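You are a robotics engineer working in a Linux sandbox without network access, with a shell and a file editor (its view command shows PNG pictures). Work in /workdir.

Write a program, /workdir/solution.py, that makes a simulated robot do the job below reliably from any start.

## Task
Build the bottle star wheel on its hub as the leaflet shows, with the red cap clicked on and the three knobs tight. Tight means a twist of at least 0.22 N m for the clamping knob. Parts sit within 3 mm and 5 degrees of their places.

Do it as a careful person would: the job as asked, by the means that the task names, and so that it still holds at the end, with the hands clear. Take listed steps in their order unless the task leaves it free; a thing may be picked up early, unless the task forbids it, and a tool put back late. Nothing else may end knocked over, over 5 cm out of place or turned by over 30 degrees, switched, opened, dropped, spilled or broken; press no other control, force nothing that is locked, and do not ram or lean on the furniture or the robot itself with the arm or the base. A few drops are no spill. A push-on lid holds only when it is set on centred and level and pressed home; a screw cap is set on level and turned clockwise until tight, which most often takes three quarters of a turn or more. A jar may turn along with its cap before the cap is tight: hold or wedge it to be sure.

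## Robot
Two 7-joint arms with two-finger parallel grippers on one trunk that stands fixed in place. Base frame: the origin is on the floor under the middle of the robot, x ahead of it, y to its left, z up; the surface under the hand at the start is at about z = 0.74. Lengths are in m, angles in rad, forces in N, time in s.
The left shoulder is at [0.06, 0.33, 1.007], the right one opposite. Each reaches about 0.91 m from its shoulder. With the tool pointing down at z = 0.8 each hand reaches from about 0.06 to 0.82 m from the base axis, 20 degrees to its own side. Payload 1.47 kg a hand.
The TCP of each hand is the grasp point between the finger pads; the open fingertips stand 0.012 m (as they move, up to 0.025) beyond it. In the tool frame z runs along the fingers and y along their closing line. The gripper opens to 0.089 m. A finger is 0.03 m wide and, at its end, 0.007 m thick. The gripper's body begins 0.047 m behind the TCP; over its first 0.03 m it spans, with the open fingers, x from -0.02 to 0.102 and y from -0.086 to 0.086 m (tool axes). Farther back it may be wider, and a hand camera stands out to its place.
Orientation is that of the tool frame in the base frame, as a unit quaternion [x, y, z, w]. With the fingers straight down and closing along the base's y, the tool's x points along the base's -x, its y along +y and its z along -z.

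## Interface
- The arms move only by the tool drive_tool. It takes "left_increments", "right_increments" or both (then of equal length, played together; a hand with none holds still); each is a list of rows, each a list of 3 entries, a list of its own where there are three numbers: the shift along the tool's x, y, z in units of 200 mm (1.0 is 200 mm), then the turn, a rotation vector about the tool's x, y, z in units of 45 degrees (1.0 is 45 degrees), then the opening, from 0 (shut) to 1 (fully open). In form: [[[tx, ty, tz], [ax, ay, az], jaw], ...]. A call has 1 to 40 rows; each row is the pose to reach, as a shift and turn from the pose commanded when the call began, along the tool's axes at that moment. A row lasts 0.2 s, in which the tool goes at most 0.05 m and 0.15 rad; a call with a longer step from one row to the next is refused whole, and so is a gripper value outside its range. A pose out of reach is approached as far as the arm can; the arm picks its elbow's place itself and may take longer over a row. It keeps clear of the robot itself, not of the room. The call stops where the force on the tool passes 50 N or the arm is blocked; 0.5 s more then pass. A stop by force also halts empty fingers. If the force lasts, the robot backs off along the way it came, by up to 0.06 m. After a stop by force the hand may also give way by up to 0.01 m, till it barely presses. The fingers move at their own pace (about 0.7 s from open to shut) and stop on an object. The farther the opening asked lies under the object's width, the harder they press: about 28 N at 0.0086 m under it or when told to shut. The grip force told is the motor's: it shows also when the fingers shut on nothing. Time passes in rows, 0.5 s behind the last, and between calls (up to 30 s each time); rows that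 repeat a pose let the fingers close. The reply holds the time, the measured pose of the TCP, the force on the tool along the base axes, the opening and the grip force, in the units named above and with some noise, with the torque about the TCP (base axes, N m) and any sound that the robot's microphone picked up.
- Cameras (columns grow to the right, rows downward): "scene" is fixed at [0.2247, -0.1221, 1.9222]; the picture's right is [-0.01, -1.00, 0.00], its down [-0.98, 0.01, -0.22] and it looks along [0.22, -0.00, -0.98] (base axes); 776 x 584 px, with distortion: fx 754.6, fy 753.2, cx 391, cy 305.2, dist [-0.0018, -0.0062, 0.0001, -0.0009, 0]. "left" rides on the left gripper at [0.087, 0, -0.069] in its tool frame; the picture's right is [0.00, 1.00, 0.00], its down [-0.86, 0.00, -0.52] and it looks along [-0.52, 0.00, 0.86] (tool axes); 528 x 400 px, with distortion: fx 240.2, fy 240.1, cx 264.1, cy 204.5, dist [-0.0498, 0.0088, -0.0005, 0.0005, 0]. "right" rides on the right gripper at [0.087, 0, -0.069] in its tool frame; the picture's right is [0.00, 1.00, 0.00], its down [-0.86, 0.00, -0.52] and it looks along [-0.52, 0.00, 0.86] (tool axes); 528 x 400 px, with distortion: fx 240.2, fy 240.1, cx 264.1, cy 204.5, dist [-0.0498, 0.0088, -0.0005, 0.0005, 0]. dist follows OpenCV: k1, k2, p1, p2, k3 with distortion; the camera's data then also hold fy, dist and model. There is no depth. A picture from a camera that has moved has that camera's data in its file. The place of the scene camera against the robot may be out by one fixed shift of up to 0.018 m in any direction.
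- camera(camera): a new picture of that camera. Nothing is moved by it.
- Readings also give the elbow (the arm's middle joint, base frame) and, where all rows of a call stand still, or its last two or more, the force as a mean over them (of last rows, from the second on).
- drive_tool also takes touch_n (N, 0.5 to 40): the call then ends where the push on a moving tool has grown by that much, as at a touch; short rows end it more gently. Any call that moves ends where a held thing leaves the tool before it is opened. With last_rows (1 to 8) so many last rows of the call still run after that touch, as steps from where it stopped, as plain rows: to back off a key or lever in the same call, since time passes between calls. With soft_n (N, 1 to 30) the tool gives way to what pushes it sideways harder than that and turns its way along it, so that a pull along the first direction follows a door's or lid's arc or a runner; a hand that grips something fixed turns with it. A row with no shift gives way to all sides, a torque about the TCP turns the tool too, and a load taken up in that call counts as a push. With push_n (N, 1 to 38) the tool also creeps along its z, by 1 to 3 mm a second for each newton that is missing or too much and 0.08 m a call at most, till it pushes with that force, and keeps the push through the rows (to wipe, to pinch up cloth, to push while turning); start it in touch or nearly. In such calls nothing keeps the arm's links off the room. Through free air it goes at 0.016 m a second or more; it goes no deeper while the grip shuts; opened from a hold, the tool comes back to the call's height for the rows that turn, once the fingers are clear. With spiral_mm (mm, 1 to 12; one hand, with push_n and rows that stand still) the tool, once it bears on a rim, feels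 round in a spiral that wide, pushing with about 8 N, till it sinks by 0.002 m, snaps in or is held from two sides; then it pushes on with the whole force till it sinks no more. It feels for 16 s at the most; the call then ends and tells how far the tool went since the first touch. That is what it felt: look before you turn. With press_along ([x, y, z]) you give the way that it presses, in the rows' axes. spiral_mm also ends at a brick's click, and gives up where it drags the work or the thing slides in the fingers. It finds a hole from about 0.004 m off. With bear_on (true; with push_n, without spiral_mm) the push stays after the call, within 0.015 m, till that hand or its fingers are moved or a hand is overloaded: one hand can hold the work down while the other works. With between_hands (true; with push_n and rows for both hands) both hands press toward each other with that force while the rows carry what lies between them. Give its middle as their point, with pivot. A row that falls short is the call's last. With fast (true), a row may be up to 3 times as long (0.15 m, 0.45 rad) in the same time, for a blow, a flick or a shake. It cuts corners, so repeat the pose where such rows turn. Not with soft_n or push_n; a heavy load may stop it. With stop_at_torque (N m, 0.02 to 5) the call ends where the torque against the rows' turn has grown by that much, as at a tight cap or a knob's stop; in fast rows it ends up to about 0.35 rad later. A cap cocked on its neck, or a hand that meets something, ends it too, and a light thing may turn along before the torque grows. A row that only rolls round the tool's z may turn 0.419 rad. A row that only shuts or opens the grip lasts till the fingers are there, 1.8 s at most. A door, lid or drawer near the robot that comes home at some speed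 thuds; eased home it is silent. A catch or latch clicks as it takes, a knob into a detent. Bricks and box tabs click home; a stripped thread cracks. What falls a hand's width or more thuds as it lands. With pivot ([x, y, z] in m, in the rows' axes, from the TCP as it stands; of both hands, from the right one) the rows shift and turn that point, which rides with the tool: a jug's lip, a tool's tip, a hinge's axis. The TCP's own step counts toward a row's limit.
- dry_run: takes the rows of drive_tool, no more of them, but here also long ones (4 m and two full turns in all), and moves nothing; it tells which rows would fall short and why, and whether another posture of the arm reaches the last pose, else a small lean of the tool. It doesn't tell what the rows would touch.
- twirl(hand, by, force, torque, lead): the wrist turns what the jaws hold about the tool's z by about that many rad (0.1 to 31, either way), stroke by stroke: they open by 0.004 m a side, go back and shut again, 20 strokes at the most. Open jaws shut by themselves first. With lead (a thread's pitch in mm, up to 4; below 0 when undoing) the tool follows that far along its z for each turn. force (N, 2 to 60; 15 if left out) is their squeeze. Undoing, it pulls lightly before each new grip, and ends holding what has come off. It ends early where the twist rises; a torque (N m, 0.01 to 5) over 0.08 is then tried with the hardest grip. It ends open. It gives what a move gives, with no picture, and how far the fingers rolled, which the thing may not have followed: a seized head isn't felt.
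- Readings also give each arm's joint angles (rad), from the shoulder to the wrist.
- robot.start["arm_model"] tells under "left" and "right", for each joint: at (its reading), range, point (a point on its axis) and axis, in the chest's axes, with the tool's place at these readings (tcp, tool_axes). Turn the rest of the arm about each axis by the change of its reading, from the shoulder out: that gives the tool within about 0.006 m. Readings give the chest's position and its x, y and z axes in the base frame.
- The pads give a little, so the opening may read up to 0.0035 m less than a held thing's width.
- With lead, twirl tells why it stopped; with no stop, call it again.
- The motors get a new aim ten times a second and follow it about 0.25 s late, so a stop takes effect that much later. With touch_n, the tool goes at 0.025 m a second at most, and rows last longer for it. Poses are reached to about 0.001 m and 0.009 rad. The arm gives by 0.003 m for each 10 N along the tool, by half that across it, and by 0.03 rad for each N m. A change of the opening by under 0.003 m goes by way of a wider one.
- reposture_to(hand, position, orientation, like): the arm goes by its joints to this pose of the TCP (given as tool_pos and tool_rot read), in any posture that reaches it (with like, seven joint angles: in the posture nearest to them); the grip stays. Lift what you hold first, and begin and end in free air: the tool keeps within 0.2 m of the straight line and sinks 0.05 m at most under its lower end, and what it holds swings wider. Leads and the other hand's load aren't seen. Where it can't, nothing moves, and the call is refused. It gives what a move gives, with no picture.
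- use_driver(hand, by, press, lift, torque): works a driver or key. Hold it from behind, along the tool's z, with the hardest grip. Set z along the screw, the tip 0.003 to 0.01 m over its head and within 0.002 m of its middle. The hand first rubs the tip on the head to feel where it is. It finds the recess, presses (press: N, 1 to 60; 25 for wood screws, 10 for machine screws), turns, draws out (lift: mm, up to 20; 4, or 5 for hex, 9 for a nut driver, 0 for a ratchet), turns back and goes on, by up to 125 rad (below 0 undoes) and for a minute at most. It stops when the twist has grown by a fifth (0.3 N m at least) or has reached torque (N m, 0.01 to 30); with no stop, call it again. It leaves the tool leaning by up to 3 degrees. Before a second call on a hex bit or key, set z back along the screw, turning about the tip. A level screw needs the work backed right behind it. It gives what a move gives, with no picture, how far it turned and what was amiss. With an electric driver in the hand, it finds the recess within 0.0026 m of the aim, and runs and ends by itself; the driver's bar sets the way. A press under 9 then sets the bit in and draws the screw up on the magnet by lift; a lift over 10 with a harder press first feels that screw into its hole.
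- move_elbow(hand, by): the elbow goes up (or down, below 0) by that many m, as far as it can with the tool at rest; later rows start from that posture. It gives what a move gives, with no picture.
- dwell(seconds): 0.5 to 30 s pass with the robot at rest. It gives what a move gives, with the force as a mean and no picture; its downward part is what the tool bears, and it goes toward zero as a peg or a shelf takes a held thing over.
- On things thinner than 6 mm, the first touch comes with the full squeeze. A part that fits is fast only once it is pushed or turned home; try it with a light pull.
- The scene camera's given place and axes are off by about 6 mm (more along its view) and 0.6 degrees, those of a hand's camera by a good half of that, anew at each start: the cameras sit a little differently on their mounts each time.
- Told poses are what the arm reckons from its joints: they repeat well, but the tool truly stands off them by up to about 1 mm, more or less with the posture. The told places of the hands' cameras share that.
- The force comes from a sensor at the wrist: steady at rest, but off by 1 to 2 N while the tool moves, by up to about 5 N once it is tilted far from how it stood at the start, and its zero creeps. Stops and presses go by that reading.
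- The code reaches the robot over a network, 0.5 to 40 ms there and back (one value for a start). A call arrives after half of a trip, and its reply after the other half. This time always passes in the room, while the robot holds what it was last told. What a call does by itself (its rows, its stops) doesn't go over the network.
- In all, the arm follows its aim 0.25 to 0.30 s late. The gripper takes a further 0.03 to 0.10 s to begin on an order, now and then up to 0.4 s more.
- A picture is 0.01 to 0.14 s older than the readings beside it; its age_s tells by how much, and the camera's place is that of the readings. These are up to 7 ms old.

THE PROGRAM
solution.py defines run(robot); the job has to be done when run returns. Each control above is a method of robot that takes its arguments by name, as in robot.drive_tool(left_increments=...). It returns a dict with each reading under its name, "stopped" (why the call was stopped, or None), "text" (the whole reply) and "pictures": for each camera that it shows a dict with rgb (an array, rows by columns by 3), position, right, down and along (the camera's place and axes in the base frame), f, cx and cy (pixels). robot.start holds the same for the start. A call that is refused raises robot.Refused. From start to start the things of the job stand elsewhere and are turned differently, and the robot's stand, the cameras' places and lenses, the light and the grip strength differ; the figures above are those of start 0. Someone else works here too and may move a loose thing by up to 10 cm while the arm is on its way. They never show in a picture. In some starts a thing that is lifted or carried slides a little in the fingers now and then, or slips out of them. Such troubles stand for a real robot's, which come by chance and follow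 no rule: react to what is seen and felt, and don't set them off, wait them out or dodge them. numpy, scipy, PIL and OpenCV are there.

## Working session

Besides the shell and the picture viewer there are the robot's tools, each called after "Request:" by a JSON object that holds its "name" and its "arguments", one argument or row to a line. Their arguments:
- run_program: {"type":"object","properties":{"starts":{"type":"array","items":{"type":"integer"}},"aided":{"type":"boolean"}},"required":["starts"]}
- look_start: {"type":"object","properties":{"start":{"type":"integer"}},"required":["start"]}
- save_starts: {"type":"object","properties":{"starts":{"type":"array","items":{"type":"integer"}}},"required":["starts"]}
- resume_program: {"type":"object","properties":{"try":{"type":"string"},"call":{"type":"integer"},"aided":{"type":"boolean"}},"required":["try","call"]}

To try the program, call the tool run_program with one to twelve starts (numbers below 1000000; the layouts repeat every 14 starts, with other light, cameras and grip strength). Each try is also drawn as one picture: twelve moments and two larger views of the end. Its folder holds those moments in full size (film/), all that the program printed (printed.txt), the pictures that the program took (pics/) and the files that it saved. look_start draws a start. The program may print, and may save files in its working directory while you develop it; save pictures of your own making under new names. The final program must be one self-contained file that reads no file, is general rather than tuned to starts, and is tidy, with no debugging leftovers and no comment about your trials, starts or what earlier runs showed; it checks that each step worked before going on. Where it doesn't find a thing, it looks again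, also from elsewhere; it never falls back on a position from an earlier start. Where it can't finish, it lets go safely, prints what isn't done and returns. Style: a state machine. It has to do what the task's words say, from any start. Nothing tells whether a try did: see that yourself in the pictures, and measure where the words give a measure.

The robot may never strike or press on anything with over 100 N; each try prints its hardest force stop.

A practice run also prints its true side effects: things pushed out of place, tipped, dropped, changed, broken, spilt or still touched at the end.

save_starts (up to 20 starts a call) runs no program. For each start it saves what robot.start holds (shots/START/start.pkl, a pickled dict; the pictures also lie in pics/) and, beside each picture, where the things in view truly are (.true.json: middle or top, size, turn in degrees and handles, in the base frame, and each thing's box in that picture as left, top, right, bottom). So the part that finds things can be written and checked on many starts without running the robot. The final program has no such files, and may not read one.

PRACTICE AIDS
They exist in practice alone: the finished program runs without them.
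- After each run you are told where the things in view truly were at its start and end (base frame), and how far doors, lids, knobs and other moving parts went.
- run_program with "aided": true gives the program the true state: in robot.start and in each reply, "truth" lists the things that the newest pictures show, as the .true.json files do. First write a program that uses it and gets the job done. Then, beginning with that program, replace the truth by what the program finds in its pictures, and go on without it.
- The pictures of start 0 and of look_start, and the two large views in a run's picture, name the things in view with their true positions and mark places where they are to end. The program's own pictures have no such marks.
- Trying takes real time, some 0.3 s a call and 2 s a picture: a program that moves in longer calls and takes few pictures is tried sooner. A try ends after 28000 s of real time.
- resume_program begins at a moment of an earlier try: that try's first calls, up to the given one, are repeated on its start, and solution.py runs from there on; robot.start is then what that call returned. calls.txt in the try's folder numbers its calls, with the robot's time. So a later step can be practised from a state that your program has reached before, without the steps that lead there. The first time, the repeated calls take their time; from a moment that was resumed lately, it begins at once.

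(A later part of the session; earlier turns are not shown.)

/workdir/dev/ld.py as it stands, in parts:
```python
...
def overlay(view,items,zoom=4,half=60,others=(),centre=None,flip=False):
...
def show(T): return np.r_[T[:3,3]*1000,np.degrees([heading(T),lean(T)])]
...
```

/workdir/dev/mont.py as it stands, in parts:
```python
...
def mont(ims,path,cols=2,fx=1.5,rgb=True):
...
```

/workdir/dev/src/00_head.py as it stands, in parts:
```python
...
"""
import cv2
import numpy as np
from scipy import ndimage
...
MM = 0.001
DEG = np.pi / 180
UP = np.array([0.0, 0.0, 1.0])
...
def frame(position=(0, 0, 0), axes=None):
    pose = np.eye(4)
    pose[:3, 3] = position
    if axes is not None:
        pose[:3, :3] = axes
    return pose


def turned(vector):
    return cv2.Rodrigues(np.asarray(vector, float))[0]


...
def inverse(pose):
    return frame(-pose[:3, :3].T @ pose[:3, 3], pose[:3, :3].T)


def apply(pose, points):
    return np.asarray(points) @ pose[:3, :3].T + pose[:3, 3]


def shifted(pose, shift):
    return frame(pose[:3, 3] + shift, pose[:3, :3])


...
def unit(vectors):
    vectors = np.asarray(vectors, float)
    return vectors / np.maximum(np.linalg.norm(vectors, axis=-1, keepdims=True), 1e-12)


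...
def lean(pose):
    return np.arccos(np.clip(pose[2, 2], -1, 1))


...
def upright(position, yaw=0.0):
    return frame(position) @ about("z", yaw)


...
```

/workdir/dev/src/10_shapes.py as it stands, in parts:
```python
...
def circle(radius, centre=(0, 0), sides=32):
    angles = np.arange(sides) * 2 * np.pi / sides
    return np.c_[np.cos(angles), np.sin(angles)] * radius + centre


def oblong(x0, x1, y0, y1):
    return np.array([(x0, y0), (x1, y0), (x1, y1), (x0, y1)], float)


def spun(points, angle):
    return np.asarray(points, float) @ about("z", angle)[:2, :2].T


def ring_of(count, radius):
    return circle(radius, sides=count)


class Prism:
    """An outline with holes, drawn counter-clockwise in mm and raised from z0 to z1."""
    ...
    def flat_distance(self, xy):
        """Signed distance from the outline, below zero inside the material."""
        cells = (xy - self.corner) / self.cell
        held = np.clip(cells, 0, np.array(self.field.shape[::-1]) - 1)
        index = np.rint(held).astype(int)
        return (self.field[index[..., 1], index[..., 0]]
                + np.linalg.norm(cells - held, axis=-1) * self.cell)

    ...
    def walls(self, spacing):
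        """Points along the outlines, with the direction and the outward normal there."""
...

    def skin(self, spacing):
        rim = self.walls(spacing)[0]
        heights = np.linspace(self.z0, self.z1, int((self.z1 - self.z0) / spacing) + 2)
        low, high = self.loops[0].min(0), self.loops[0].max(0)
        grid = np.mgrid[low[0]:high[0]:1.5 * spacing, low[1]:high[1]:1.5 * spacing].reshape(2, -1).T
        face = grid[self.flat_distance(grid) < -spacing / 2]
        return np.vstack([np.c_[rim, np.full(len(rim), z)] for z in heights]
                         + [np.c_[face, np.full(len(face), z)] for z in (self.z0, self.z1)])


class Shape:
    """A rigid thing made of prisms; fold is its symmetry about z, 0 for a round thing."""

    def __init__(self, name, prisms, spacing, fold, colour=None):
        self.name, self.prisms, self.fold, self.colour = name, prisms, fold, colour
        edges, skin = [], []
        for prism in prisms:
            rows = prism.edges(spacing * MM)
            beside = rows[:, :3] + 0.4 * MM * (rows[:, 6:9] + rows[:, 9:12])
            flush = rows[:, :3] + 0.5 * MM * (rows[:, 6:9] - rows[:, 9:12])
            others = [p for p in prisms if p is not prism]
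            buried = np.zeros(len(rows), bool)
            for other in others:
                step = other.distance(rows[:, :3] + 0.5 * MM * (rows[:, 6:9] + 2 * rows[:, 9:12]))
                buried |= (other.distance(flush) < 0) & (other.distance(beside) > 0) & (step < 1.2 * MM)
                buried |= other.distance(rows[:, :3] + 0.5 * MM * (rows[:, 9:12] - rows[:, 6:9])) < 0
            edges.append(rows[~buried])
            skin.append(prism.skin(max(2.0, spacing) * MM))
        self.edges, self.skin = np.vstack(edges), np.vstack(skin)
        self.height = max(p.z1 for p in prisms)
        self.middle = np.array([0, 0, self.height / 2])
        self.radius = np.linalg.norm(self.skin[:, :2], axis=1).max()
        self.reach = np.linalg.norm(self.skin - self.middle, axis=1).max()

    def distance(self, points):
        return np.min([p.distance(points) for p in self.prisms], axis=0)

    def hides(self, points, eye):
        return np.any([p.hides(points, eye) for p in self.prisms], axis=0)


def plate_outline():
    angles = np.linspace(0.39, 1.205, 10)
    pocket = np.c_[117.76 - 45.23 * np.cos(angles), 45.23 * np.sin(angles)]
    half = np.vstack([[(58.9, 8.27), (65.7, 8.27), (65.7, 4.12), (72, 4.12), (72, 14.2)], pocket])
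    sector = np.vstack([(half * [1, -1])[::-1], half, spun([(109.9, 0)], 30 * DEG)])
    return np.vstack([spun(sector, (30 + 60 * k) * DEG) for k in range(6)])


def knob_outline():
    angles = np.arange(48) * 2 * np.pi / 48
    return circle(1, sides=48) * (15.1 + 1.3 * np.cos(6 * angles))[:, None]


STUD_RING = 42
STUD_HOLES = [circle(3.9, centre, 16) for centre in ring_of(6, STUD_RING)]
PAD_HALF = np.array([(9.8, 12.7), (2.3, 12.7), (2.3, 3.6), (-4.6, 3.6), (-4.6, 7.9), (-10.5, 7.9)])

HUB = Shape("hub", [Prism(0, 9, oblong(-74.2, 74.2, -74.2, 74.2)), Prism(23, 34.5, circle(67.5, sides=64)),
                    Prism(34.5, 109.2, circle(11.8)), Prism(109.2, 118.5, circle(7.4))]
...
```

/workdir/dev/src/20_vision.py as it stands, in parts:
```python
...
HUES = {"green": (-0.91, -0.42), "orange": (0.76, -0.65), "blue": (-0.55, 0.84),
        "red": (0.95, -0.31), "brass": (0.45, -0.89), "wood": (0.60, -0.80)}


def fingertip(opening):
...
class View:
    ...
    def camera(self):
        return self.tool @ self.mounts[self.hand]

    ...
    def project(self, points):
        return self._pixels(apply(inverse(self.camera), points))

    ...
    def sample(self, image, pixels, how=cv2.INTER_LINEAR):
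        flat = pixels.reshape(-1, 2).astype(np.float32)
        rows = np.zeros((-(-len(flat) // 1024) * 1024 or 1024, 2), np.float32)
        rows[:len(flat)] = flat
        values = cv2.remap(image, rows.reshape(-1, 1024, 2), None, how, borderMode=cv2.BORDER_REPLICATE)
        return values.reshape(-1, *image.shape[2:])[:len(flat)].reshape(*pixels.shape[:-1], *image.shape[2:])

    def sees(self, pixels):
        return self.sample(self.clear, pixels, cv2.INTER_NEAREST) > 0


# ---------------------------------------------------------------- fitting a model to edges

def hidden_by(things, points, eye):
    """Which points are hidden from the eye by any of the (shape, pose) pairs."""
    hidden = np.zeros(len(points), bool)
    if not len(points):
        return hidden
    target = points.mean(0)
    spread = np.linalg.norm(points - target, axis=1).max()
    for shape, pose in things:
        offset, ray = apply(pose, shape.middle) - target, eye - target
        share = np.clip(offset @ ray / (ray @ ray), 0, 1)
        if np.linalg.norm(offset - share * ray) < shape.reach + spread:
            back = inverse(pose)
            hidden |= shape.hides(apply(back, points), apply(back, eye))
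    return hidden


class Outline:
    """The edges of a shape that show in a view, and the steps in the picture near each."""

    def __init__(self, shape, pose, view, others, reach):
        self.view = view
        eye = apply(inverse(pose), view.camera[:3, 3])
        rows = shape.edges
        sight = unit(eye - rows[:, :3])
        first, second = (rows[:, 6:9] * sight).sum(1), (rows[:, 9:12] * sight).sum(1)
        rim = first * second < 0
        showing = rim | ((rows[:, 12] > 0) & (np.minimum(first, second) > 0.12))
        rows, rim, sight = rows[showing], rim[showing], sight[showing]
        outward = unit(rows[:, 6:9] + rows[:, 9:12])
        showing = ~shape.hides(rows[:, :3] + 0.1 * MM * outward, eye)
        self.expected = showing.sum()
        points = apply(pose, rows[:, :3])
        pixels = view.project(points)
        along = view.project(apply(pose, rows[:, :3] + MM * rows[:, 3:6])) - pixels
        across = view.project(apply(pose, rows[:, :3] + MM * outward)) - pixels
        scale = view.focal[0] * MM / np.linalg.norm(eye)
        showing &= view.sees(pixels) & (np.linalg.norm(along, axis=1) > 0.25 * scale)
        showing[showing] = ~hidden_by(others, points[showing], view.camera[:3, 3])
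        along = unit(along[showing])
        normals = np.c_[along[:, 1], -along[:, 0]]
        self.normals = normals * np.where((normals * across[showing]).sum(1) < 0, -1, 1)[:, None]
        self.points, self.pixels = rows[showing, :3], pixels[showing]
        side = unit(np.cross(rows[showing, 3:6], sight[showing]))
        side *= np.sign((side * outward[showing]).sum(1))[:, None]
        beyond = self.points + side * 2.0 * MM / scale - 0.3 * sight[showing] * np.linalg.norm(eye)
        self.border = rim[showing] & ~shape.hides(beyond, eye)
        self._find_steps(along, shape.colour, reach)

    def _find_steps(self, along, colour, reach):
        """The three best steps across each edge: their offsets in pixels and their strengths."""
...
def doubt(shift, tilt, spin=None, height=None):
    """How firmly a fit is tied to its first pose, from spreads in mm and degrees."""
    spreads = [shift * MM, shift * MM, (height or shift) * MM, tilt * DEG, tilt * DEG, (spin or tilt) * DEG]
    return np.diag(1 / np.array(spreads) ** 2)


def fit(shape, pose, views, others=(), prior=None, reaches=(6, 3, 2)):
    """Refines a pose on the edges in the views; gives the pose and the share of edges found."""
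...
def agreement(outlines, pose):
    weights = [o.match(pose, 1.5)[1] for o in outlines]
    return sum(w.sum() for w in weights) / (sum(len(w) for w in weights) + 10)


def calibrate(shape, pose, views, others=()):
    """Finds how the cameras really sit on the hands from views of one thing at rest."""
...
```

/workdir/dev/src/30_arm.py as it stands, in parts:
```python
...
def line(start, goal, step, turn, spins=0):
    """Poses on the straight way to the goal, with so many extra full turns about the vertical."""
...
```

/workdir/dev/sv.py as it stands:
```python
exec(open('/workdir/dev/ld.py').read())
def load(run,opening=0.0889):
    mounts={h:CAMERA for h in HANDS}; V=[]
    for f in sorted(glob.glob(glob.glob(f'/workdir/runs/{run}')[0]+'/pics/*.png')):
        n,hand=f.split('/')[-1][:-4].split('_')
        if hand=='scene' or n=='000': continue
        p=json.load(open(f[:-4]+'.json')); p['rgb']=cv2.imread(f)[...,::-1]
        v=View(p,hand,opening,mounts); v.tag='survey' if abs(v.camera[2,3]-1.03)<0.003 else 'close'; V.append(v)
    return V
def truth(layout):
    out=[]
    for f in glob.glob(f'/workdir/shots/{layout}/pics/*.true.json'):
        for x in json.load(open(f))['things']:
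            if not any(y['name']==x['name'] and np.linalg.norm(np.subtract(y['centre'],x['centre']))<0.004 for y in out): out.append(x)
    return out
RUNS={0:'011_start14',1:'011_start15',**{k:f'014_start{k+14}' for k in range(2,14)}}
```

View /workdir/view/a.png

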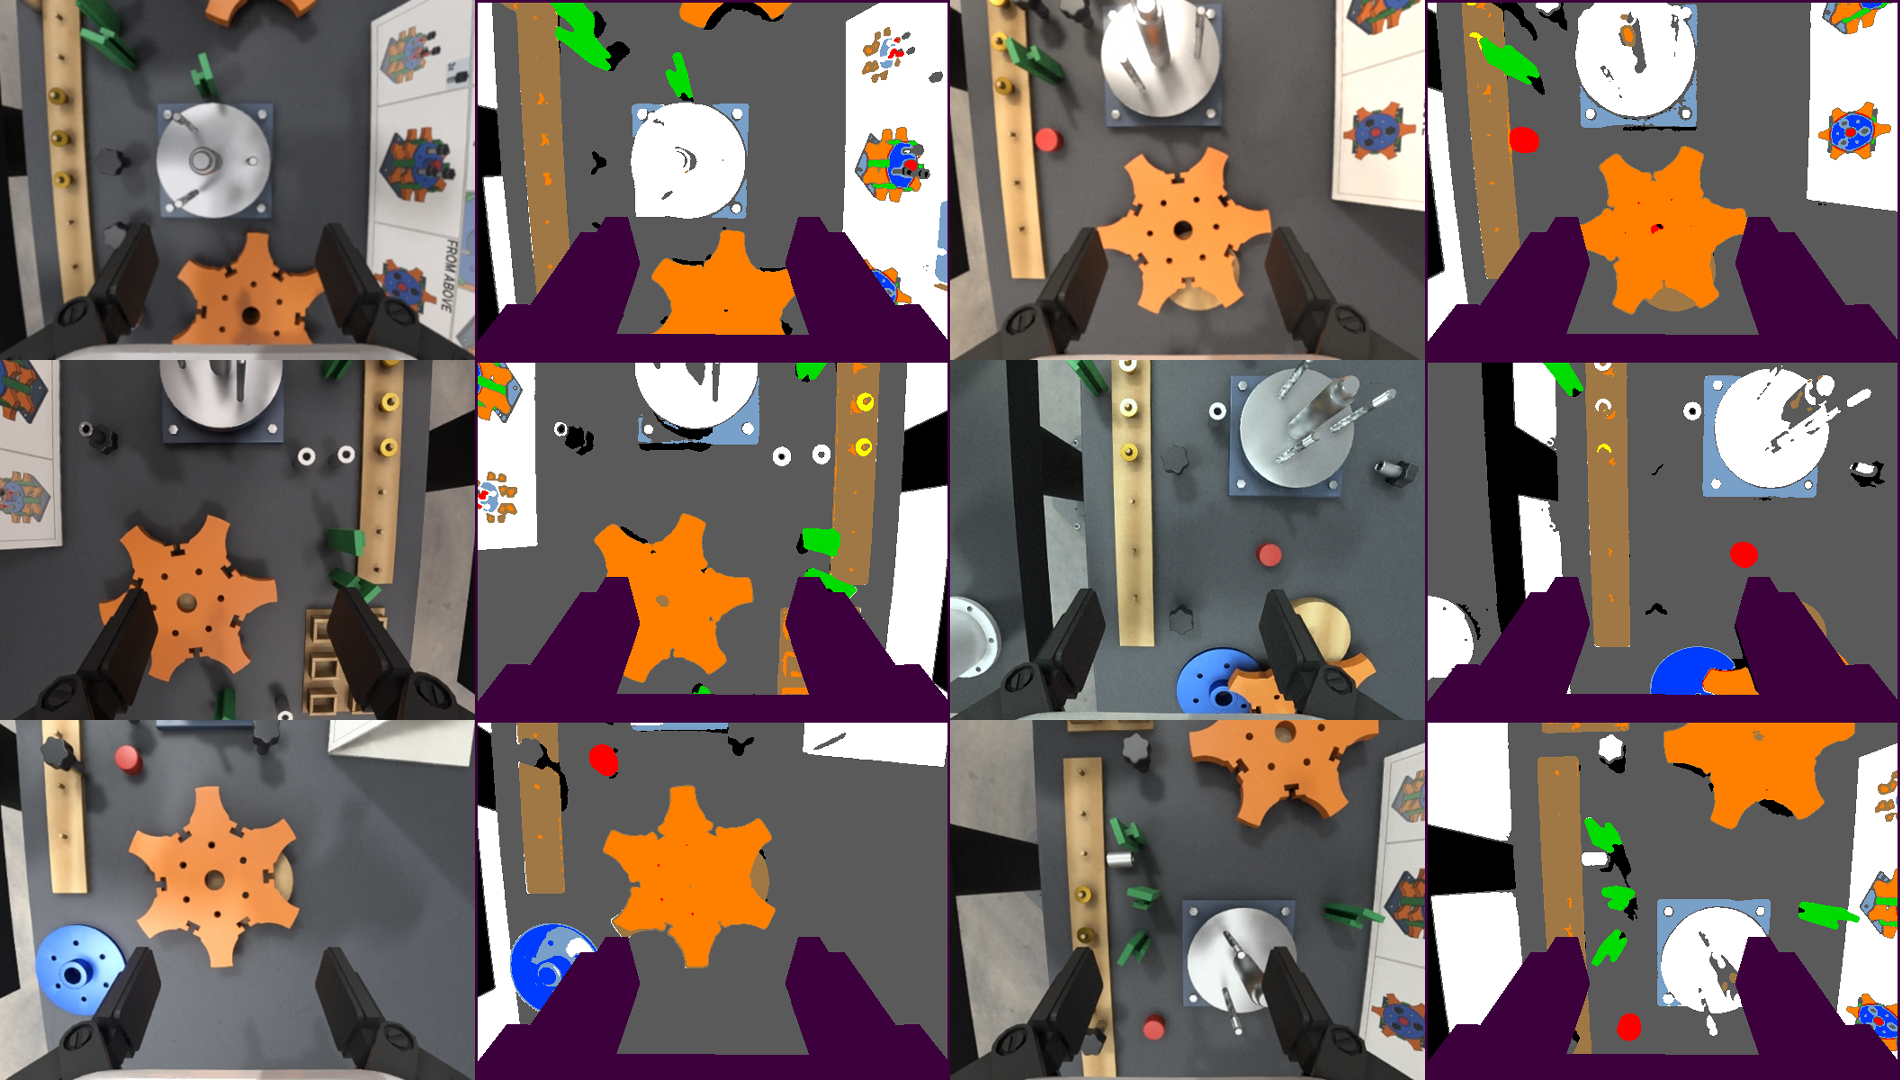

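```bash
cd /workdir; cp -r dev/src dev/src_old; python3 - <<'E'
import re
p='dev/src/10_shapes.py'; s=open(p).read()
a=s.index('    def skin(self, spacing):'); b=s.index('def plate_outline')
s=s[:a]+'''    def skin(self, spacing):
        rim = self.walls(spacing)[0]
        heights = np.linspace(self.z0, self.z1, int((self.z1 - self.z0) / spacing) + 2)
        low, high = self.loops[0].min(0), self.loops[0].max(0)
        grid = np.mgrid[low[0]:high[0]:spacing, low[1]:high[1]:spacing].reshape(2, -1).T
        face = grid[self.flat_distance(grid) < 0]
        return np.vstack([np.c_[rim, np.full(len(rim), z)] for z in heights]
                         + [np.c_[face, np.full(len(face), z)] for z in (self.z0, self.z1)])


class Shape:
    """A rigid thing made of prisms; fold is its symmetry about z, 0 for a round thing."""

    def __init__(self, name, prisms, spacing, fold, colour=None):
        self.name, self.prisms, self.fold, self.colour = name, prisms, fold, colour
        edges = []
        for prism in prisms:
            rows = prism.edges(spacing * MM)
            beside = rows[:, :3] + 0.4 * MM * (rows[:, 6:9] + rows[:, 9:12])
            flush = rows[:, :3] + 0.5 * MM * (rows[:, 6:9] - rows[:, 9:12])
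            buried = np.zeros(len(rows), bool)
            for other in (p for p in prisms if p is not prism):
                step = other.distance(rows[:, :3] + 0.5 * MM * (rows[:, 6:9] + 2 * rows[:, 9:12]))
                buried |= (other.distance(flush) < 0) & (other.distance(beside) > 0) & (step < 1.2 * MM)
                buried |= other.distance(rows[:, :3] + 0.5 * MM * (rows[:, 9:12] - rows[:, 6:9])) < 0
            edges.append(rows[~buried])
        self.edges = np.vstack(edges)
        self.dense = np.vstack([p.skin(0.7 * MM) for p in prisms])
        self.skin = np.vstack([p.skin(2.5 * spacing * MM) for p in prisms])
        self.height = max(p.z1 for p in prisms)
        self.middle = np.array([0, 0, self.height / 2])
        self.radius = np.linalg.norm(self.dense[:, :2], axis=1).max()
        self.reach = np.linalg.norm(self.dense - self.middle, axis=1).max()

    def distance(self, points):
        return np.min([p.distance(points) for p in self.prisms], axis=0)

    def hides(self, points, eye):
        return np.any([p.hides(points, eye) for p in self.prisms], axis=0)

    def resting(self, axes, spot, floor):
        """The pose with these axes that has its middle over the spot and touches the floor."""
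        position = np.r_[spot[:2], 0] - axes @ self.middle
        position[2] = floor - (self.skin @ axes[2]).min() + self.prisms[0].z0
        return frame(position, axes)


'''+s[b:]
a=s.index('HUB = Shape(')
s=s[:a]+'''PEGS = np.c_[np.zeros(10), 53 * (np.arange(10) - 4.5)]
POCKETS = [(x, y) for x in (-28.5, 28.5) for y in (-53, 0, 53)]

HUB = Shape("hub", [Prism(0, 9, oblong(-74.2, 74.2, -74.2, 74.2)), Prism(23, 34.5, circle(67.5, sides=64)),
                    Prism(34.5, 109.2, circle(11.8)), Prism(109.2, 118.5, circle(7.4))]
            + [Prism(34.5, 110, circle(3.7, centre, 16)) for centre in ring_of(3, STUD_RING)], 2.5, 1)
RAIL = Shape("rail", [Prism(0, 7.5, oblong(-24.7, 24.7, -269.5, 269.5))]
             + [Prism(7.5, 26, circle(2.5, centre, 8)) for centre in PEGS], 4, 2, "wood")
TRAY = Shape("tray", [Prism(0, 4, oblong(-55, 55, -80, 80))]
             + [Prism(4, 22, oblong(-18.5, 18.5, -16, 16) + centre, [oblong(-14, 14, -11.5, 11.5) + centre])
                for centre in POCKETS], 3, 2, "wood")
RISER = Shape("riser", [Prism(0, 17, circle(54.6, sides=48))], 3, 0, "wood")
PLATE = Shape("star plate", [Prism(0.8, 12, plate_outline(), [circle(12.2)] + STUD_HOLES)], 2.5, 6, "orange")
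SPACER = Shape("spacer", [Prism(0.5, 29.5, circle(9.8), [circle(4.3, sides=16)])], 1.2, 0)
PAD = Shape("pad", [Prism(2, 54, np.vstack([PAD_HALF, (PAD_HALF * [1, -1])[::-1]])),
                    Prism(54, 70, oblong(2.3, 9.8, -12.7, 12.7))], 1.5, 1, "green")
DISC = Shape("clamp disc", [Prism(0.3, 5.3, circle(67.6, sides=64), [circle(12.5)] + STUD_HOLES),
                            Prism(5.3, 19, circle(19.4), [circle(12.5)])], 2.5, 6, "blue")
CAP = Shape("red cap", [Prism(0.4, 11, circle(14.6), [circle(7.7)]), Prism(11, 15.6, circle(14.6))], 1.5, 0, "red")
WASHER = Shape("washer", [Prism(0, 2.6, circle(10.6), [circle(4.8, sides=16)])], 1.2, 0, "brass")
KNOB = Shape("knob", [Prism(0.3, 27.1, circle(7.7, sides=24), [circle(4.3, sides=16)]),
                      Prism(27.1, 40, knob_outline())], 1.2, 6)


class Thing:
    """A shape at a pose; a loose thing is a part that is not on the hub yet."""

    def __init__(self, shape, pose, loose=False):
        self.shape, self.pose, self.loose = shape, pose, loose

    @property
    def middle(self):
        return apply(self.pose, self.shape.middle)

    @property
    def skin(self):
        return apply(self.pose, self.shape.skin)
'''
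open(p,'w').write(s)
E
cat > /tmp/a.py <<'E'
exec(open('/workdir/dev/sv.py').read())
ims=[]
for L,k in ((10,0),(10,2),(7,0),(3,2)):
    S=[v for v in load(RUNS[L]) if v.tag=='survey']
    W=np.array([t['centre'] for t in truth(L) if t['name']=='brass washer']).mean(0)
    v=S[k]; c=v.project(np.array([W[0],W[1]+(0.12 if k==0 else 0.22),0.75])).astype(int)
    ims.append(cv2.getRectSubPix(v.rgb,(130,160),(float(c[0]),float(c[1]))))
mont(ims,'view/a.png',cols=4,fx=3.5)
E
python3 /tmp/a.py
```

```text
(no output)
```

View /workdir/view/a.png

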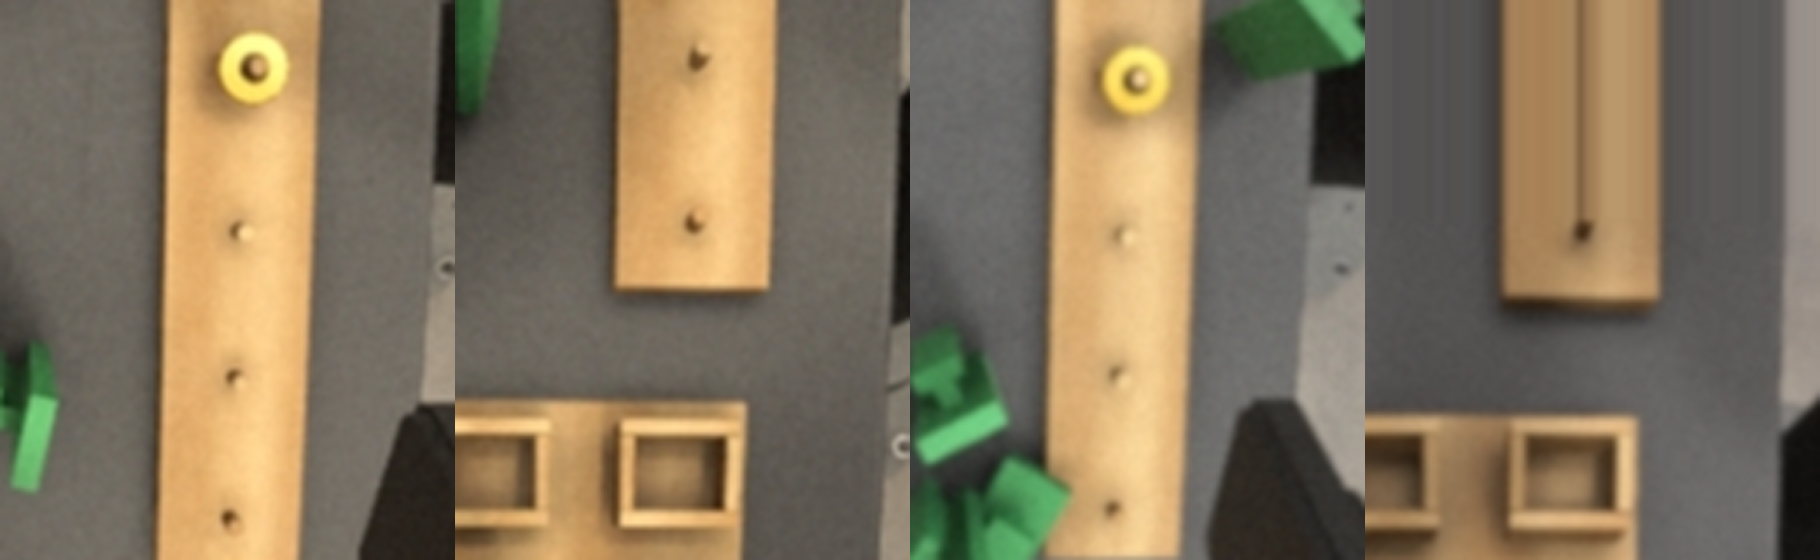

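```bash
cd /workdir; sed -i 's/Prism(7.5, 26, circle(2.5, centre, 8))/Prism(7.5, 17, circle(2.4, centre, 12))/' dev/src/10_shapes.py
python3 - <<'E'
p='dev/src/00_head.py'; s=open(p).read()
s=s.replace('import cv2\n','from functools import cached_property\n\nimport cv2\n')
open(p,'w').write(s)
p='dev/src/20_vision.py'; s=open(p).read()
s=s.replace('''        "red": (0.95, -0.31), "brass": (0.45, -0.89), "wood": (0.60, -0.80)}
''','''        "red": (0.95, -0.31), "brass": (0.45, -0.89), "wood": (0.60, -0.80)}
PAINTS = ("unseen", "red", "orange", "brass", "wood", "green", "blue", "slate", "bright", "dark", "grey")
''')
s=s.replace('''    def sees(self, pixels):
        return self.sample(self.clear, pixels, cv2.INTER_NEAREST) > 0
''','''    def sees(self, pixels):
        return self.sample(self.clear, pixels, cv2.INTER_NEAREST) > 0

    @cached_property
    def paints(self):
        """Each pixel's number in PAINTS, with the grey of the table as the white balance."""
        rgb = cv2.GaussianBlur(self.rgb.astype(np.float32), (0, 0), 0.8)
        some = rgb[self.clear > 0][::7]
        top = some.max(1)
        grey = some[(top - some.min(1) < 0.25 * top) & (top > 30) & (top < 150)]
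        balance = np.median(grey, 0) if len(grey) > 100 else np.float32(85)
        hue, depth, value = cv2.split(cv2.cvtColor(rgb / balance, cv2.COLOR_RGB2HSV))
        vivid = (depth > 0.25) & (depth * value > 0.15)
        tests = [self.clear == 0, vivid & ((hue < 13) | (hue > 330)),
                 vivid & (hue < np.minimum(22 + 20 * depth, 36)) & (depth > 0.45),
                 vivid & (hue > 43) & (hue < 75) & (depth > 0.5), vivid & (hue < 75), vivid & (hue < 180),
                 vivid & (depth > 0.42), (hue > 190) & (hue < 250) & (depth > 0.14) & (depth * value > 0.09),
                 value > 1.45, value < 0.58]
        return np.select(tests, range(len(tests)), len(tests)).astype(np.uint8)

    def painted(self, *names):
        return np.isin(self.paints, [PAINTS.index(name) for name in names])

    @cached_property
    def steps(self):
        """How clear a step runs through each pixel, in each of eight directions."""
        level = np.sqrt((cv2.blur(self.tones[..., 0], (7, 7)) + 10) / 100)
        right, down = (cv2.Sobel(self.tones, -1, *order, scale=0.125) for order in ((1, 0), (0, 1)))
        across = [np.linalg.norm(np.cos(a) * right + np.sin(a) * down, axis=2) / level
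                  for a in np.arange(8) * np.pi / 8]
        inner = cv2.erode(self.clear, np.ones((3, 3), np.uint8))
        return np.array([np.clip((across[k] - 0.7 * across[k - 4] - 1.5) / 6, 0, 1) * inner
                         for k in range(8)], np.float16)

    @cached_property
    def guides(self):
        """The steps, widened and set against the clutter round them, for a coarse search."""
        wide = [cv2.GaussianBlur(cv2.dilate(step.astype(np.float32), np.ones((3, 3))), (0, 0), 1)
                for step in self.steps]
        return np.array([step - 0.7 * cv2.blur(step, (17, 17)) for step in wide], np.float16)
''')
s=s.replace('''    """Which points are hidden from the eye by any of the (shape, pose) pairs."""''','''    """Which points are hidden from the eye by any of the things."""''')
s=s.replace('''    for shape, pose in things:
        offset, ray = apply(pose, shape.middle) - target, eye - target
        share = np.clip(offset @ ray / (ray @ ray), 0, 1)
        if np.linalg.norm(offset - share * ray) < shape.reach + spread:
            back = inverse(pose)
            hidden |= shape.hides(apply(back, points), apply(back, eye))
''','''    for thing in things:
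        offset, ray = thing.middle - target, eye - target
        share = np.clip(offset @ ray / (ray @ ray), 0, 1)
        if np.linalg.norm(offset - share * ray) < thing.shape.reach + spread:
            back = inverse(thing.pose)
            hidden |= thing.shape.hides(apply(back, points), apply(back, eye))
''')
s=s.replace('''    def __init__(self, shape, pose, view, others, reach):
        self.view = view
''','''    def __init__(self, shape, pose, view, others=(), reach=0):
        self.view = view
''')
s=s.replace('''        self.expected = showing.sum()
''','')
s=s.replace('''        side = unit(np.cross(rows[showing, 3:6], sight[showing]))
        side *= np.sign((side * outward[showing]).sum(1))[:, None]
        beyond = self.points + side * 2.0 * MM / scale - 0.3 * sight[showing] * np.linalg.norm(eye)
        self.border = rim[showing] & ~shape.hides(beyond, eye)
        self._find_steps(along, shape.colour, reach)
''','''        if reach:
            side = unit(np.cross(rows[showing, 3:6], sight[showing]))
            side *= np.sign((side * outward[showing]).sum(1))[:, None]
            beyond = self.points + side * 2.0 * MM / scale - 0.3 * sight[showing] * np.linalg.norm(eye)
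            self.border = rim[showing] & ~shape.hides(beyond, eye)
            self._find_steps(along, shape.colour, reach)
''')
open(p,'w').write(s)
p='dev/src/10_shapes.py'; s=open(p).read()
s=s.replace('''    def hides(self, points, eye):
        return np.any([p.hides(points, eye) for p in self.prisms], axis=0)
''','''    def hides(self, points, eye):
        hidden = np.zeros(len(points), bool)
        for prism in self.prisms:
            hidden[~hidden] = prism.hides(points[~hidden], eye)
        return hidden
''')
open(p,'w').write(s)
E
cat > dev/src/25_finder.py <<'E'


# ---------------------------------------------------------------- the table as a map

TABLE_Z = 0.74
AREA = np.array([(0.12, -0.95), (0.92, 0.80)])
OWN_PAINTS = {HUB: ("bright", "slate"), RAIL: ("wood", "brass"), TRAY: ("wood", "brass"), RISER: ("wood", "brass"),
              PLATE: ("orange",), DISC: ("blue", "slate"), PAD: ("green",), CAP: ("red",),
              WASHER: ("brass", "bright", "wood"), SPACER: ("bright", "dark", "grey"),
              KNOB: ("dark", "grey", "bright")}


def cells(points, size):
    """The row and column in a map of the area for each point."""
    last = np.rint((AREA[1] - AREA[0]) / size).astype(int) - 1
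    index = np.clip(np.rint((points[..., :2] - AREA[0]) / size).astype(int), 0, last)
    return index[..., 0], index[..., 1]


def centres(size):
    rows, columns = np.rint((AREA[1] - AREA[0]) / size).astype(int)
    return AREA[0] + size * np.stack(np.mgrid[:rows, :columns], -1)


def round_brush(radius):
    return cv2.getStructuringElement(cv2.MORPH_ELLIPSE, (2 * radius + 1, 2 * radius + 1))


def relief(things):
    """The height of the things over the table, in cells of a millimetre."""
    heights = np.zeros(np.rint((AREA[1] - AREA[0]) / MM).astype(int), np.float32)
    for thing in things:
        points = apply(thing.pose, thing.shape.dense)
        np.maximum.at(heights, cells(points, MM), (points[:, 2] - TABLE_Z).astype(np.float32))
    return heights


def silhouette(thing, view):
    mask = np.zeros(view.size[::-1], np.uint8)
    if (thing.middle - view.camera[:3, 3]) @ view.camera[:3, 2] > 0.02:
        for prism in thing.shape.prisms:
            loop = prism.loops[0]
            ends = [view.project(apply(thing.pose, np.c_[loop, np.full(len(loop), z)])).astype(np.int32)
                    for z in (prism.z0, prism.z1)]
            for polygon in ends + list(np.stack([*ends, *np.roll(ends[::-1], 1, 1)], 1)):
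                cv2.fillPoly(mask, [polygon], 1)
    return mask


# ---------------------------------------------------------------- finding things

def attitudes(shape):
    """The ways in which a shape may stand, lie or lean."""
    def turns(fold, step):
        return np.arange(0, 360 / fold, step) if fold else [0]

    ways = [(yaw, 0, 0) for yaw in turns(shape.fold, 15)]
    if shape in (PAD, KNOB, CAP, DISC):
        ways += [(yaw, 180, 0) for yaw in turns(shape.fold, 15)]
    lying = {PAD: [(90, 0), (90, 90), (90, 180), (90, 270), (65, 0), (65, 180)], CAP: [(90, 0), (25, 0)],
             KNOB: [(90, 0), (70, 0), (155, 0)], SPACER: [(90, 0)]}
    ways += [(yaw, tilt, roll) for tilt, roll in lying.get(shape, ()) for yaw in turns(1 + (shape is SPACER), 15)]
    return Rotation.from_euler("ZYZ", ways, degrees=True).as_matrix()


def merit(shape, pose, views, others):
    """How well the views bear out a pose: the share of edges found, less any wrong colour."""
    outlines = [Outline(shape, pose, view, others, 2) for view in views]
    right = total = 0
    points = apply(pose, shape.skin[::max(1, len(shape.skin) // 150)])
    points += 0.1 * (points.mean(0) - points)
    for view in views:
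        pixels = view.project(points)
        seen = view.sees(pixels) & ~hidden_by(others, points, view.camera[:3, 3])
        paints = view.sample(view.paints, pixels[seen], cv2.INTER_NEAREST)
        right += np.isin(paints, [PAINTS.index(name) for name in OWN_PAINTS[shape]]).sum()
        total += seen.sum()
    return agreement([o for o in outlines if len(o.points)], pose) * min(1, 0.25 + right / max(total, 1))


def best_views(views, point, others, count):
    """The views that show the point largest and unhidden."""
    def rank(view):
        pixel = view.project(point[None])
        ring = pixel + 12 * circle(1, sides=4)
        shown = view.sees(np.vstack([pixel, ring])).mean() - 0.5 * hidden_by(others, point[None], view.camera[:3, 3])[0]
        return shown / np.linalg.norm(view.camera[:3, 3] - point)

    ranks = np.array([rank(view) for view in views])
    return [views[k] for k in np.argsort(-ranks)[:count] if ranks[k] > 0]


def search(shape, spot, floors, views, ways, span):
    """Tries each attitude at all places round the spot; gives the poses, the best first."""
    steps = np.arange(-span, span + 1, 2) * MM
    shifts = np.stack(np.meshgrid(steps, steps, np.array(floors) - floors[0]), -1).reshape(-1, 3)
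    own = [view.painted(*OWN_PAINTS[shape]) * 1.0 - view.painted("grey") for view in views]
    found = []
    for axes in ways:
        pose = shape.resting(axes, spot, floors[0])
        middle = apply(pose, shape.middle)
        inside = apply(pose, shape.skin[::max(1, len(shape.skin) // 40)])
        scores, weight = np.zeros(len(shifts)), 10
        for view, paint in zip(views, own):
            outline = Outline(shape, pose, view)
            stride = max(1, len(outline.pixels) // 80)
            moved = view.project(middle + shifts) - view.project(middle)

            def near(pixels):
                index = np.clip(np.rint(pixels + moved[:, None]).astype(int), 0, view.size - 1)
                return index[..., 1], index[..., 0]

            if len(outline.pixels):
                way = np.rint(np.arctan2(*outline.normals[::stride].T[::-1]) * 8 / np.pi).astype(int) % 8
                score = view.guides[(way, *near(outline.pixels[::stride]))].mean(1, dtype=np.float32)
                if shape.colour:
                    score += 0.4 * paint[near(view.project(inside))].mean(1)
                scores += len(outline.pixels) * score
                weight += len(outline.pixels)
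        found.append((scores.max() / weight, shifted(pose, shifts[scores.argmax()])))
    return [pose for _, pose in sorted(found, key=lambda entry: -entry[0])]


def levelled(shape, pose):
    """The nearest pose in which the shape stands square, either way up."""
    swing = np.cross(pose[:3, 2], np.sign(pose[2, 2]) * UP)
    axes = turned(unit(swing) * np.arcsin(min(1, np.linalg.norm(swing)))) @ pose[:3, :3]
    return frame(apply(pose, shape.middle) - axes @ shape.middle, axes)


def refine(shape, pose, views, others, reaches=(4, 2)):
    """Fits a pose, square to the table unless a lean fits clearly better; gives it and its merit."""
    pose = fit(shape, pose, views, others, doubt(5, 10), reaches)[0]
    found = [(pose, merit(shape, pose, views, others))]
    if abs(pose[2, 2]) > np.cos(min(12 * DEG, 2.5 * MM / shape.reach)):
        pose = fit(shape, levelled(shape, pose), views, others, doubt(3, 0.05, 5), (2,))[0]
        found.append((pose, merit(shape, pose, views, others) + 0.02))
    return max(found, key=lambda entry: entry[1])


class Finder:
    """Looks for things in a set of views, leaving aside what the known things explain."""

    CELL = 3 * MM

    def __init__(self, views, known):
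        self.views, self.known = views, []
        self.grid = centres(self.CELL)
        self.layers = {}
        self.covered = [np.zeros(view.size[::-1], bool) for view in views]
        self.plain = [np.zeros(view.size[::-1], bool) for view in views]
        for thing in known:
            self.explain(thing)

    def explain(self, thing):
        self.known.append(thing)
        for view, covered, plain in zip(self.views, self.covered, self.plain):
            mask = cv2.dilate(silhouette(thing, view), round_brush(3)) > 0
            own = view.painted(*OWN_PAINTS[thing.shape]) | (thing.shape.radius < 0.03)
            covered |= mask & own
            plain |= mask & (cv2.dilate(own.astype(np.uint8), round_brush(3)) > 0)

    def from_above(self, images, level):
        """The mean of what the views show at each cell, at this height over the table."""
        if level not in self.layers:
            points = np.dstack([self.grid, np.full(self.grid.shape[:2], TABLE_Z + level * MM)])
            maps = [view.project(points).astype(np.float32) for view in self.views]
            seen = sum(cv2.remap(view.clear, m, None, cv2.INTER_NEAREST) for view, m in zip(self.views, maps))
            self.layers[level] = [cv2.convertMaps(m, None, cv2.CV_16SC2, nninterpolation=True)[0] for m in maps], seen
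        maps, seen = self.layers[level]
        total = sum(cv2.remap((image * view.clear).astype(np.float32), m, None, cv2.INTER_NEAREST)
                    for image, view, m in zip(images, self.views, maps))
        return total / (seen + 0.3)

    def coloured(self, shape):
        return [view.painted(*OWN_PAINTS[shape]) & ~covered for view, covered in zip(self.views, self.covered)]

    def large(self, shape, level):
        """The best match for a large thing whose outline lies about at this height."""
        paint = self.from_above(self.coloured(shape), level)
        bare = self.from_above([view.painted("grey") for view in self.views], level)
        reach = int(shape.radius / self.CELL) + 8
        offsets = self.CELL * np.stack(np.mgrid[-reach:reach + 1, -reach:reach + 1], -1)
        candidates = []
        for yaw in np.arange(0, 2 * np.pi / shape.fold, min(10 * DEG, 0.008 / shape.radius)) if shape.fold else [0]:
            gap = shape.prisms[0].flat_distance(spun(offsets, -yaw))
            inside, band = ((mask / mask.sum()).astype(np.float32) for mask in (gap < 0, (gap > 0) & (gap < 0.018)))
            score = cv2.filter2D(paint - bare, -1, inside) - cv2.filter2D(paint - 0.2 * bare, -1, band)
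            candidates.append((score.max(), yaw, self.grid.reshape(-1, 2)[score.argmax()]))
            if shape is HUB and yaw > 80 * DEG:
                break
        _, yaw, spot = max(candidates, key=lambda entry: entry[0])
        views = best_views(self.views, np.r_[spot, TABLE_Z + level * MM], [], 9 if shape is RAIL else 4)
        floors = (0, 18 * MM) if shape is PLATE else (0,)
        yaws = yaw + np.arange(4) * np.pi / 2 if shape is HUB else [yaw]
        found = [refine(shape, upright((*spot, TABLE_Z + floor), yaw), views, self.known, (12, 8, 4, 2))
                 for floor in floors for yaw in yaws]
        return max(found, key=lambda entry: entry[1])

    def unexplained(self):
        """Where the views show small edges or colours that no known thing accounts for."""
        images = []
        for view, covered, plain in zip(self.views, self.covered, self.plain):
            strange = ~view.painted("grey", "unseen") & ~plain
            wide = cv2.morphologyEx(strange.astype(np.uint8), cv2.MORPH_CLOSE, round_brush(3))
            wide = cv2.dilate(cv2.morphologyEx(wide, cv2.MORPH_OPEN, round_brush(24)), round_brush(5))
            marks = (view.steps.max(0) > 0.5) & ~plain | view.painted("bright", "brass") & ~covered
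            images.append(cv2.dilate((marks & (wide == 0)).astype(np.uint8), round_brush(2)))
        return images

    def spots(self, images, levels):
        """Yields the places where the views agree most on something, the best first."""
        evidence = np.max([cv2.GaussianBlur(self.from_above(images, level), (0, 0), 2.2) for level in levels], 0)
        while evidence.max() > 0.12:
            spot = self.grid.reshape(-1, 2)[evidence.argmax()]
            yield spot, evidence.max()
            evidence[np.linalg.norm(self.grid - spot, axis=2) < 0.02] = 0

    def small(self, shapes, spot):
        """The best match near the spot among these shapes: the shape, its pose and its merit."""
        near = [thing for thing in self.known if thing.shape.radius > 0.03
                and np.linalg.norm(thing.middle[:2] - spot) < thing.shape.reach + 0.02]
        heights = relief(near)[cells(spot + np.vstack([circle(r * MM, sides=8) for r in (0, 6, 12)]), MM)]
        floors = TABLE_Z + np.unique(np.round(np.percentile(heights, [0, 50, 100]) / (4 * MM))) * 4 * MM
        views = best_views(self.views, np.r_[spot, floors[-1] + 0.02], self.known, 5)
        found = [(None, None, 0)]
        for shape in shapes if views else ():
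            resting = [*floors, TABLE_Z + 18 * MM] if shape is WASHER else floors
            poses = search(shape, spot, resting, views, attitudes(shape), 18 if shape is PAD else 12)
            found += [(shape, *refine(shape, pose, views, self.known)) for pose in poses[:6 if shape is PAD else 3]]
        return max(found, key=lambda entry: entry[2])
E
cat > dev/det.py <<'E'
exec(open('/workdir/dev/sv.py').read())
def prepared(L):
    """survey views with mounts calibrated as far as the data set allows"""
    import os
    V=load(RUNS[L]); S=[v for v in V if v.tag=='survey']; m=V[0].mounts; f=f'/workdir/dev/cache/m{L}.pkl'
    if os.path.exists(f): m.update(pickle.load(open(f,'rb'))); return V,S
    plates=[t for t in truth(L) if t['name']=='star plate']
    for hand,sg in (('left',1),('right',-1)):
        t=max(plates,key=lambda t:sg*t['centre'][1]); c=np.array(t['centre'])
        vs=best_views([v for v in V if v.hand==hand],c,[],9)
        P,a=max((fit(PLATE,upright(c-[0,0,.006],t['yaw']*DEG+k*30*DEG),vs,reaches=(12,8,4,2)) for k in (0,1)),key=lambda e:e[1])
        P,a=calibrate(PLATE,P,vs); d=c-apply(P,PLATE.middle)
        if not any(v.tag=='close' for v in vs): m[hand]=shifted(m[hand],vs[0].tool[:3,:3].T@d)
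        print(L,hand,len(vs),'%.2f'%a,d*1e3)
    os.makedirs('/workdir/dev/cache',exist_ok=True); pickle.dump(dict(m),open(f,'wb')); return V,S
E
cat > /tmp/a.py <<'E'
exec(open('/workdir/dev/det.py').read())
for L in map(int,sys.argv[1:]):
    V,S=prepared(L); t0=time.time(); F=Finder(S,[]); out=[]
    for sh,level in ((PLATE,28),(PLATE,28),(DISC,8),(HUB,20),(RAIL,8),(TRAY,12),(RISER,17),(RISER,17)):
        P,m=F.large(sh,level); F.explain(Thing(sh,P)); out.append(f'{sh.name[-5:]} {np.round(show(P)).astype(int)} {m:.2f}')
    print(L,'%.0fs'%(time.time()-t0),' | '.join(out),flush=True)
    pickle.dump([(t.shape.name,t.pose) for t in F.known],open(f'dev/cache/large{L}.pkl','wb'))
E
export OMP_NUM_THREADS=1; python3 /tmp/a.py 0 2 4 6 8 10 12 > /tmp/o1 2>&1 & python3 /tmp/a.py 1 3 5 7 9 11 13 > /tmp/o2 2>&1; wait; cat /tmp/o1 /tmp/o2 | tr -s ' '
```

```text
0 left 7 0.82 [ 0.33 -0.1 -1.14]
0 right 9 0.75 [-0.66 0.25 -0.35]
0 6s plate [575 120 759 8 0] 0.83 | plate [ 563 -515 753 33 7] 0.77 | disc [ 408 -549 740 64 0] 0.64 | hub [ 530 -150 740 0 0] 0.70 | rail [ 333 -167 734 0 1] 0.54 | tray [ 366 220 738 -180 6] 0.47 | riser [ 575 -420 740 -15 0] 0.69 | riser [797 76 736 -28 10] 0.07
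2 left 7 0.83 [ 0.27 -0.9 -0.31]
2 right 4 0.67 [-5.09 -1.15 -0.72]
2 5s plate [575 221 758 8 0] 0.84 | plate [ 577 -254 756 25 8] 0.67 | disc [ 517 -570 741 62 2] 0.69 | hub [531 -49 739 0 1] 0.58 | rail [331 -58 736 1 10] 0.39 | tray [ 364 320 740 -180 0] 0.51 | riser [ 576 -320 739 10 0] 0.64 | riser [776 91 752 -28 13] 0.04
4 left 7 0.82 [0.23 0.75 0.91]
4 right 3 0.76 [ 0.57 -1.19 0.26]
4 5s plate [575 119 758 8 0] 0.80 | plate [ 554 -358 756 6 8] 0.76 | disc [ 378 -633 740 34 1] 0.73 | hub [ 530 -150 740 0 0] 0.63 | rail [ 328 -163 736 0 1] 0.53 | tray [365 219 738 180 0] 0.51 | riser [ 575 -420 739 7 0] 0.65 | riser [789 55 748 2 6] 0.05
6 left 6 0.81 [-0.2 0.67 -0.61]
6 right 3 0.81 [-3.04 -1.97 -5.55]
6 5s plate [582 -10 754 13 7] 0.73 | plate [ 557 -514 755 52 6] 0.68 | disc [ 435 -610 740 65 0] 0.82 | hub [ 580 -200 740 0 0] 0.66 | rail [ 380 -213 738 0 1] 0.65 | tray [416 170 739 180 3] 0.49 | riser [625 70 741 -8 0] 0.75 | riser [ 626 -470 740 0 1] 0.85
8 left 8 0.82 [-0.77 -0.5 -0.89]
8 right 4 0.72 [-2.82 0.45 -3.47]
8 5s plate [626 221 759 8 0] 0.83 | plate [ 519 -330 753 33 7] 0.73 | disc [ 535 -452 740 17 0] 0.74 | hub [580 -50 740 0 0] 0.52 | rail [381 -60 740 0 0] 0.52 | tray [ 416 320 740 -180 2] 0.49 | riser [ 625 -320 739 -2 0] 0.85 | riser [859 94 740 -6 12] 0.04
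10 left 8 0.81 [ 0.33 -1.22 -0.08]
10 right 4 0.77 [ 0.65 2.08 -4.25]
10 5s plate [581 308 754 16 7] 0.82 | plate [ 565 -402 754 13 7] 0.77 | disc [ 440 -387 739 -7 0] 0.70 | hub [530 -50 740 0 0] 0.64 | rail [329 -58 734 0 0] 0.56 | tray [ 365 320 740 -180 0] 0.49 | riser [575 221 740 1 0] 0.86 | riser [ 576 -320 740 -2 0] 0.82
12 left 7 0.81 [-0.61 0.19 -0.7 ]
12 right 4 0.81 [ 2.99 1.41 -1.22]
12 5s plate [675 120 759 8 0] 0.80 | plate [ 680 -530 751 52 6] 0.81 | disc [ 491 -584 740 41 0] 0.81 | hub [ 630 -149 740 0 0] 0.68 | rail [ 430 -163 739 0 0] 0.64 | tray [466 219 739 180 0] 0.51 | riser [ 676 -419 739 -3 0] 0.82 | riser [713 129 738 -11 24] 0.09
1 left 7 0.79 [-0.01 0.33 -0.51]
1 right 9 0.72 [ 0.03 -0.93 0.3 ]
1 6s plate [574 20 758 8 0] 0.70 | plate [ 542 -528 758 44 0] 0.72 | disc [ 473 -636 741 30 0] 0.57 | hub [ 818 -142 754 -2 34] 0.38 | rail [ 330 -264 738 0 2] 0.41 | tray [ 366 120 736 -180 5] 0.43 | riser [ 766 -115 738 21 12] 0.05 | riser [ 471 -643 717 8 20] 0.04
3 left 7 0.76 [ 0.47 0.35 -0.09]
3 right 3 0.73 [ 0.97 0.66 -1.62]
3 5s plate [575 120 758 8 0] 0.73 | plate [ 503 -609 744 0 2] 0.73 | disc [ 402 -568 740 47 0] 0.71 | hub [818 -35 724 12 11] 0.23 | rail [ 329 -159 738 0 1] 0.51 | tray [365 219 738 180 2] 0.45 | riser [ 575 -420 739 -1 0] 0.78 | riser [ 575 -420 739 -1 0] 0.21
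5 left 7 0.75 [ 0.08 0.66 -0.48]
5 right 4 0.80 [-4.82 0.1 1.58]
5 5s plate [625 269 759 8 0] 0.70 | plate [ 659 -352 753 58 7] 0.79 | disc [ 417 -393 738 62 0] 0.65 | hub [580 0 740 0 0] 0.63 | rail [380 -6 737 0 0] 0.58 | tray [416 369 739 180 3] 0.47 | riser [ 625 -269 739 -7 0] 0.86 | riser [847 160 734 50 11] 0.04
7 left 7 0.77 [ 0.05 -0.01 -0.05]
7 right 4 0.84 [4.35 2.96 3.63]
7 5s plate [575 220 758 8 0] 0.77 | plate [ 565 -414 753 37 7] 0.84 | disc [ 453 -407 740 11 0] 0.67 | hub [530 -50 740 0 0] 0.63 | rail [329 -58 738 0 0] 0.59 | tray [365 319 739 180 0] 0.45 | riser [ 575 -320 740 -3 0] 0.87 | riser [790 152 719 -32 3] 0.05
9 left 7 0.80 [ 0.62 -0.14 -1.66]
9 right 3 0.80 [-2.79 2.38 2.96]
9 5s plate [ 531 -268 758 34 0] 0.80 | plate [551 385 752 32 6] 0.78 | disc [ 334 -397 738 33 0] 0.70 | hub [530 0 741 0 0] 0.61 | rail [329 -8 737 0 2] 0.35 | tray [365 369 739 180 3] 0.46 | riser [574 269 741 3 0] 0.76 | riser [870 -53 739 -24 12] 0.11
11 left 7 0.79 [-1.09 0.24 -0.73]
11 right 4 0.70 [-3.61 0.1 2.93]
11 5s plate [484 165 759 26 0] 0.81 | plate [ 503 -281 756 13 4] 0.70 | disc [ 406 -559 741 52 0] 0.72 | hub [ 480 -100 740 0 0] 0.53 | rail [ 279 -113 739 1 1] 0.43 | tray [316 270 737 180 3] 0.45 | riser [ 525 -369 744 -23 5] 0.67 | riser [ 831 -128 732 0 13] 0.06
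13 left 6 0.81 [ 0.97 0.22 -0.12]
13 right 3 0.75 [ 1.11 -0.35 -9.37]
13 5s plate [625 70 758 8 0] 0.72 | plate [ 536 -608 744 2 2] 0.75 | disc [ 446 -556 739 47 0] 0.62 | hub [ 580 -200 740 0 0] 0.59 | rail [ 381 -209 741 0 9] 0.58 | tray [415 170 740 180 3] 0.47 | riser [ 626 -470 740 -1 1] 0.82 | riser [ 625 -470 740 0 0] 0.80
```

```bash
cd /workdir; cat > /tmp/a.py <<'E'
exec(open('/workdir/dev/det.py').read())
L=10; V,S=prepared(L); ims=[]
def ortho(x0,x1,y0,y1,z,mmpx):
    xs=np.arange(x1,x0,-mmpx*MM); ys=np.arange(y1,y0,-mmpx*MM)
    P=np.stack(np.broadcast_arrays(xs[:,None],ys[None,:],z),-1); acc=0; W=0
    for v in S:
        px=v.project(P).astype(np.float32); w=cv2.remap(v.clear,px,None,cv2.INTER_NEAREST)/np.linalg.norm(P-v.camera[:3,3],axis=2)**8
        acc=acc+cv2.remap(v.rgb,px,None,cv2.INTER_CUBIC)*w[...,None]; W=W+w
    im=(acc/(W[...,None]+1e-9)).astype(np.uint8)
    for y in np.arange(np.ceil(y0*100),y1*100):
        c=int(round((y1-y/100)/mmpx/MM)); cv2.line(im,(c,0),(c,20 if y%5==0 else 8),(0,255,255),1)
        if y%5==0: cv2.putText(im,'%d'%(y*10),(c+2,32),0,0.4,(0,255,255))
    return im
im=ortho(.29,.37,-.35,.24,.757,0.33)
T=Thing(TRAY,upright((.365,.32,.74)))
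vs=best_views(S,T.middle,[],4)
o=np.hstack([overlay(v,[(TRAY,T.pose)],zoom=2.5,half=88) for v in vs])
mont([im,o],'view/a.png',cols=1,fx=1)
E
python3 /tmp/a.py
```

```text
(no output)
```

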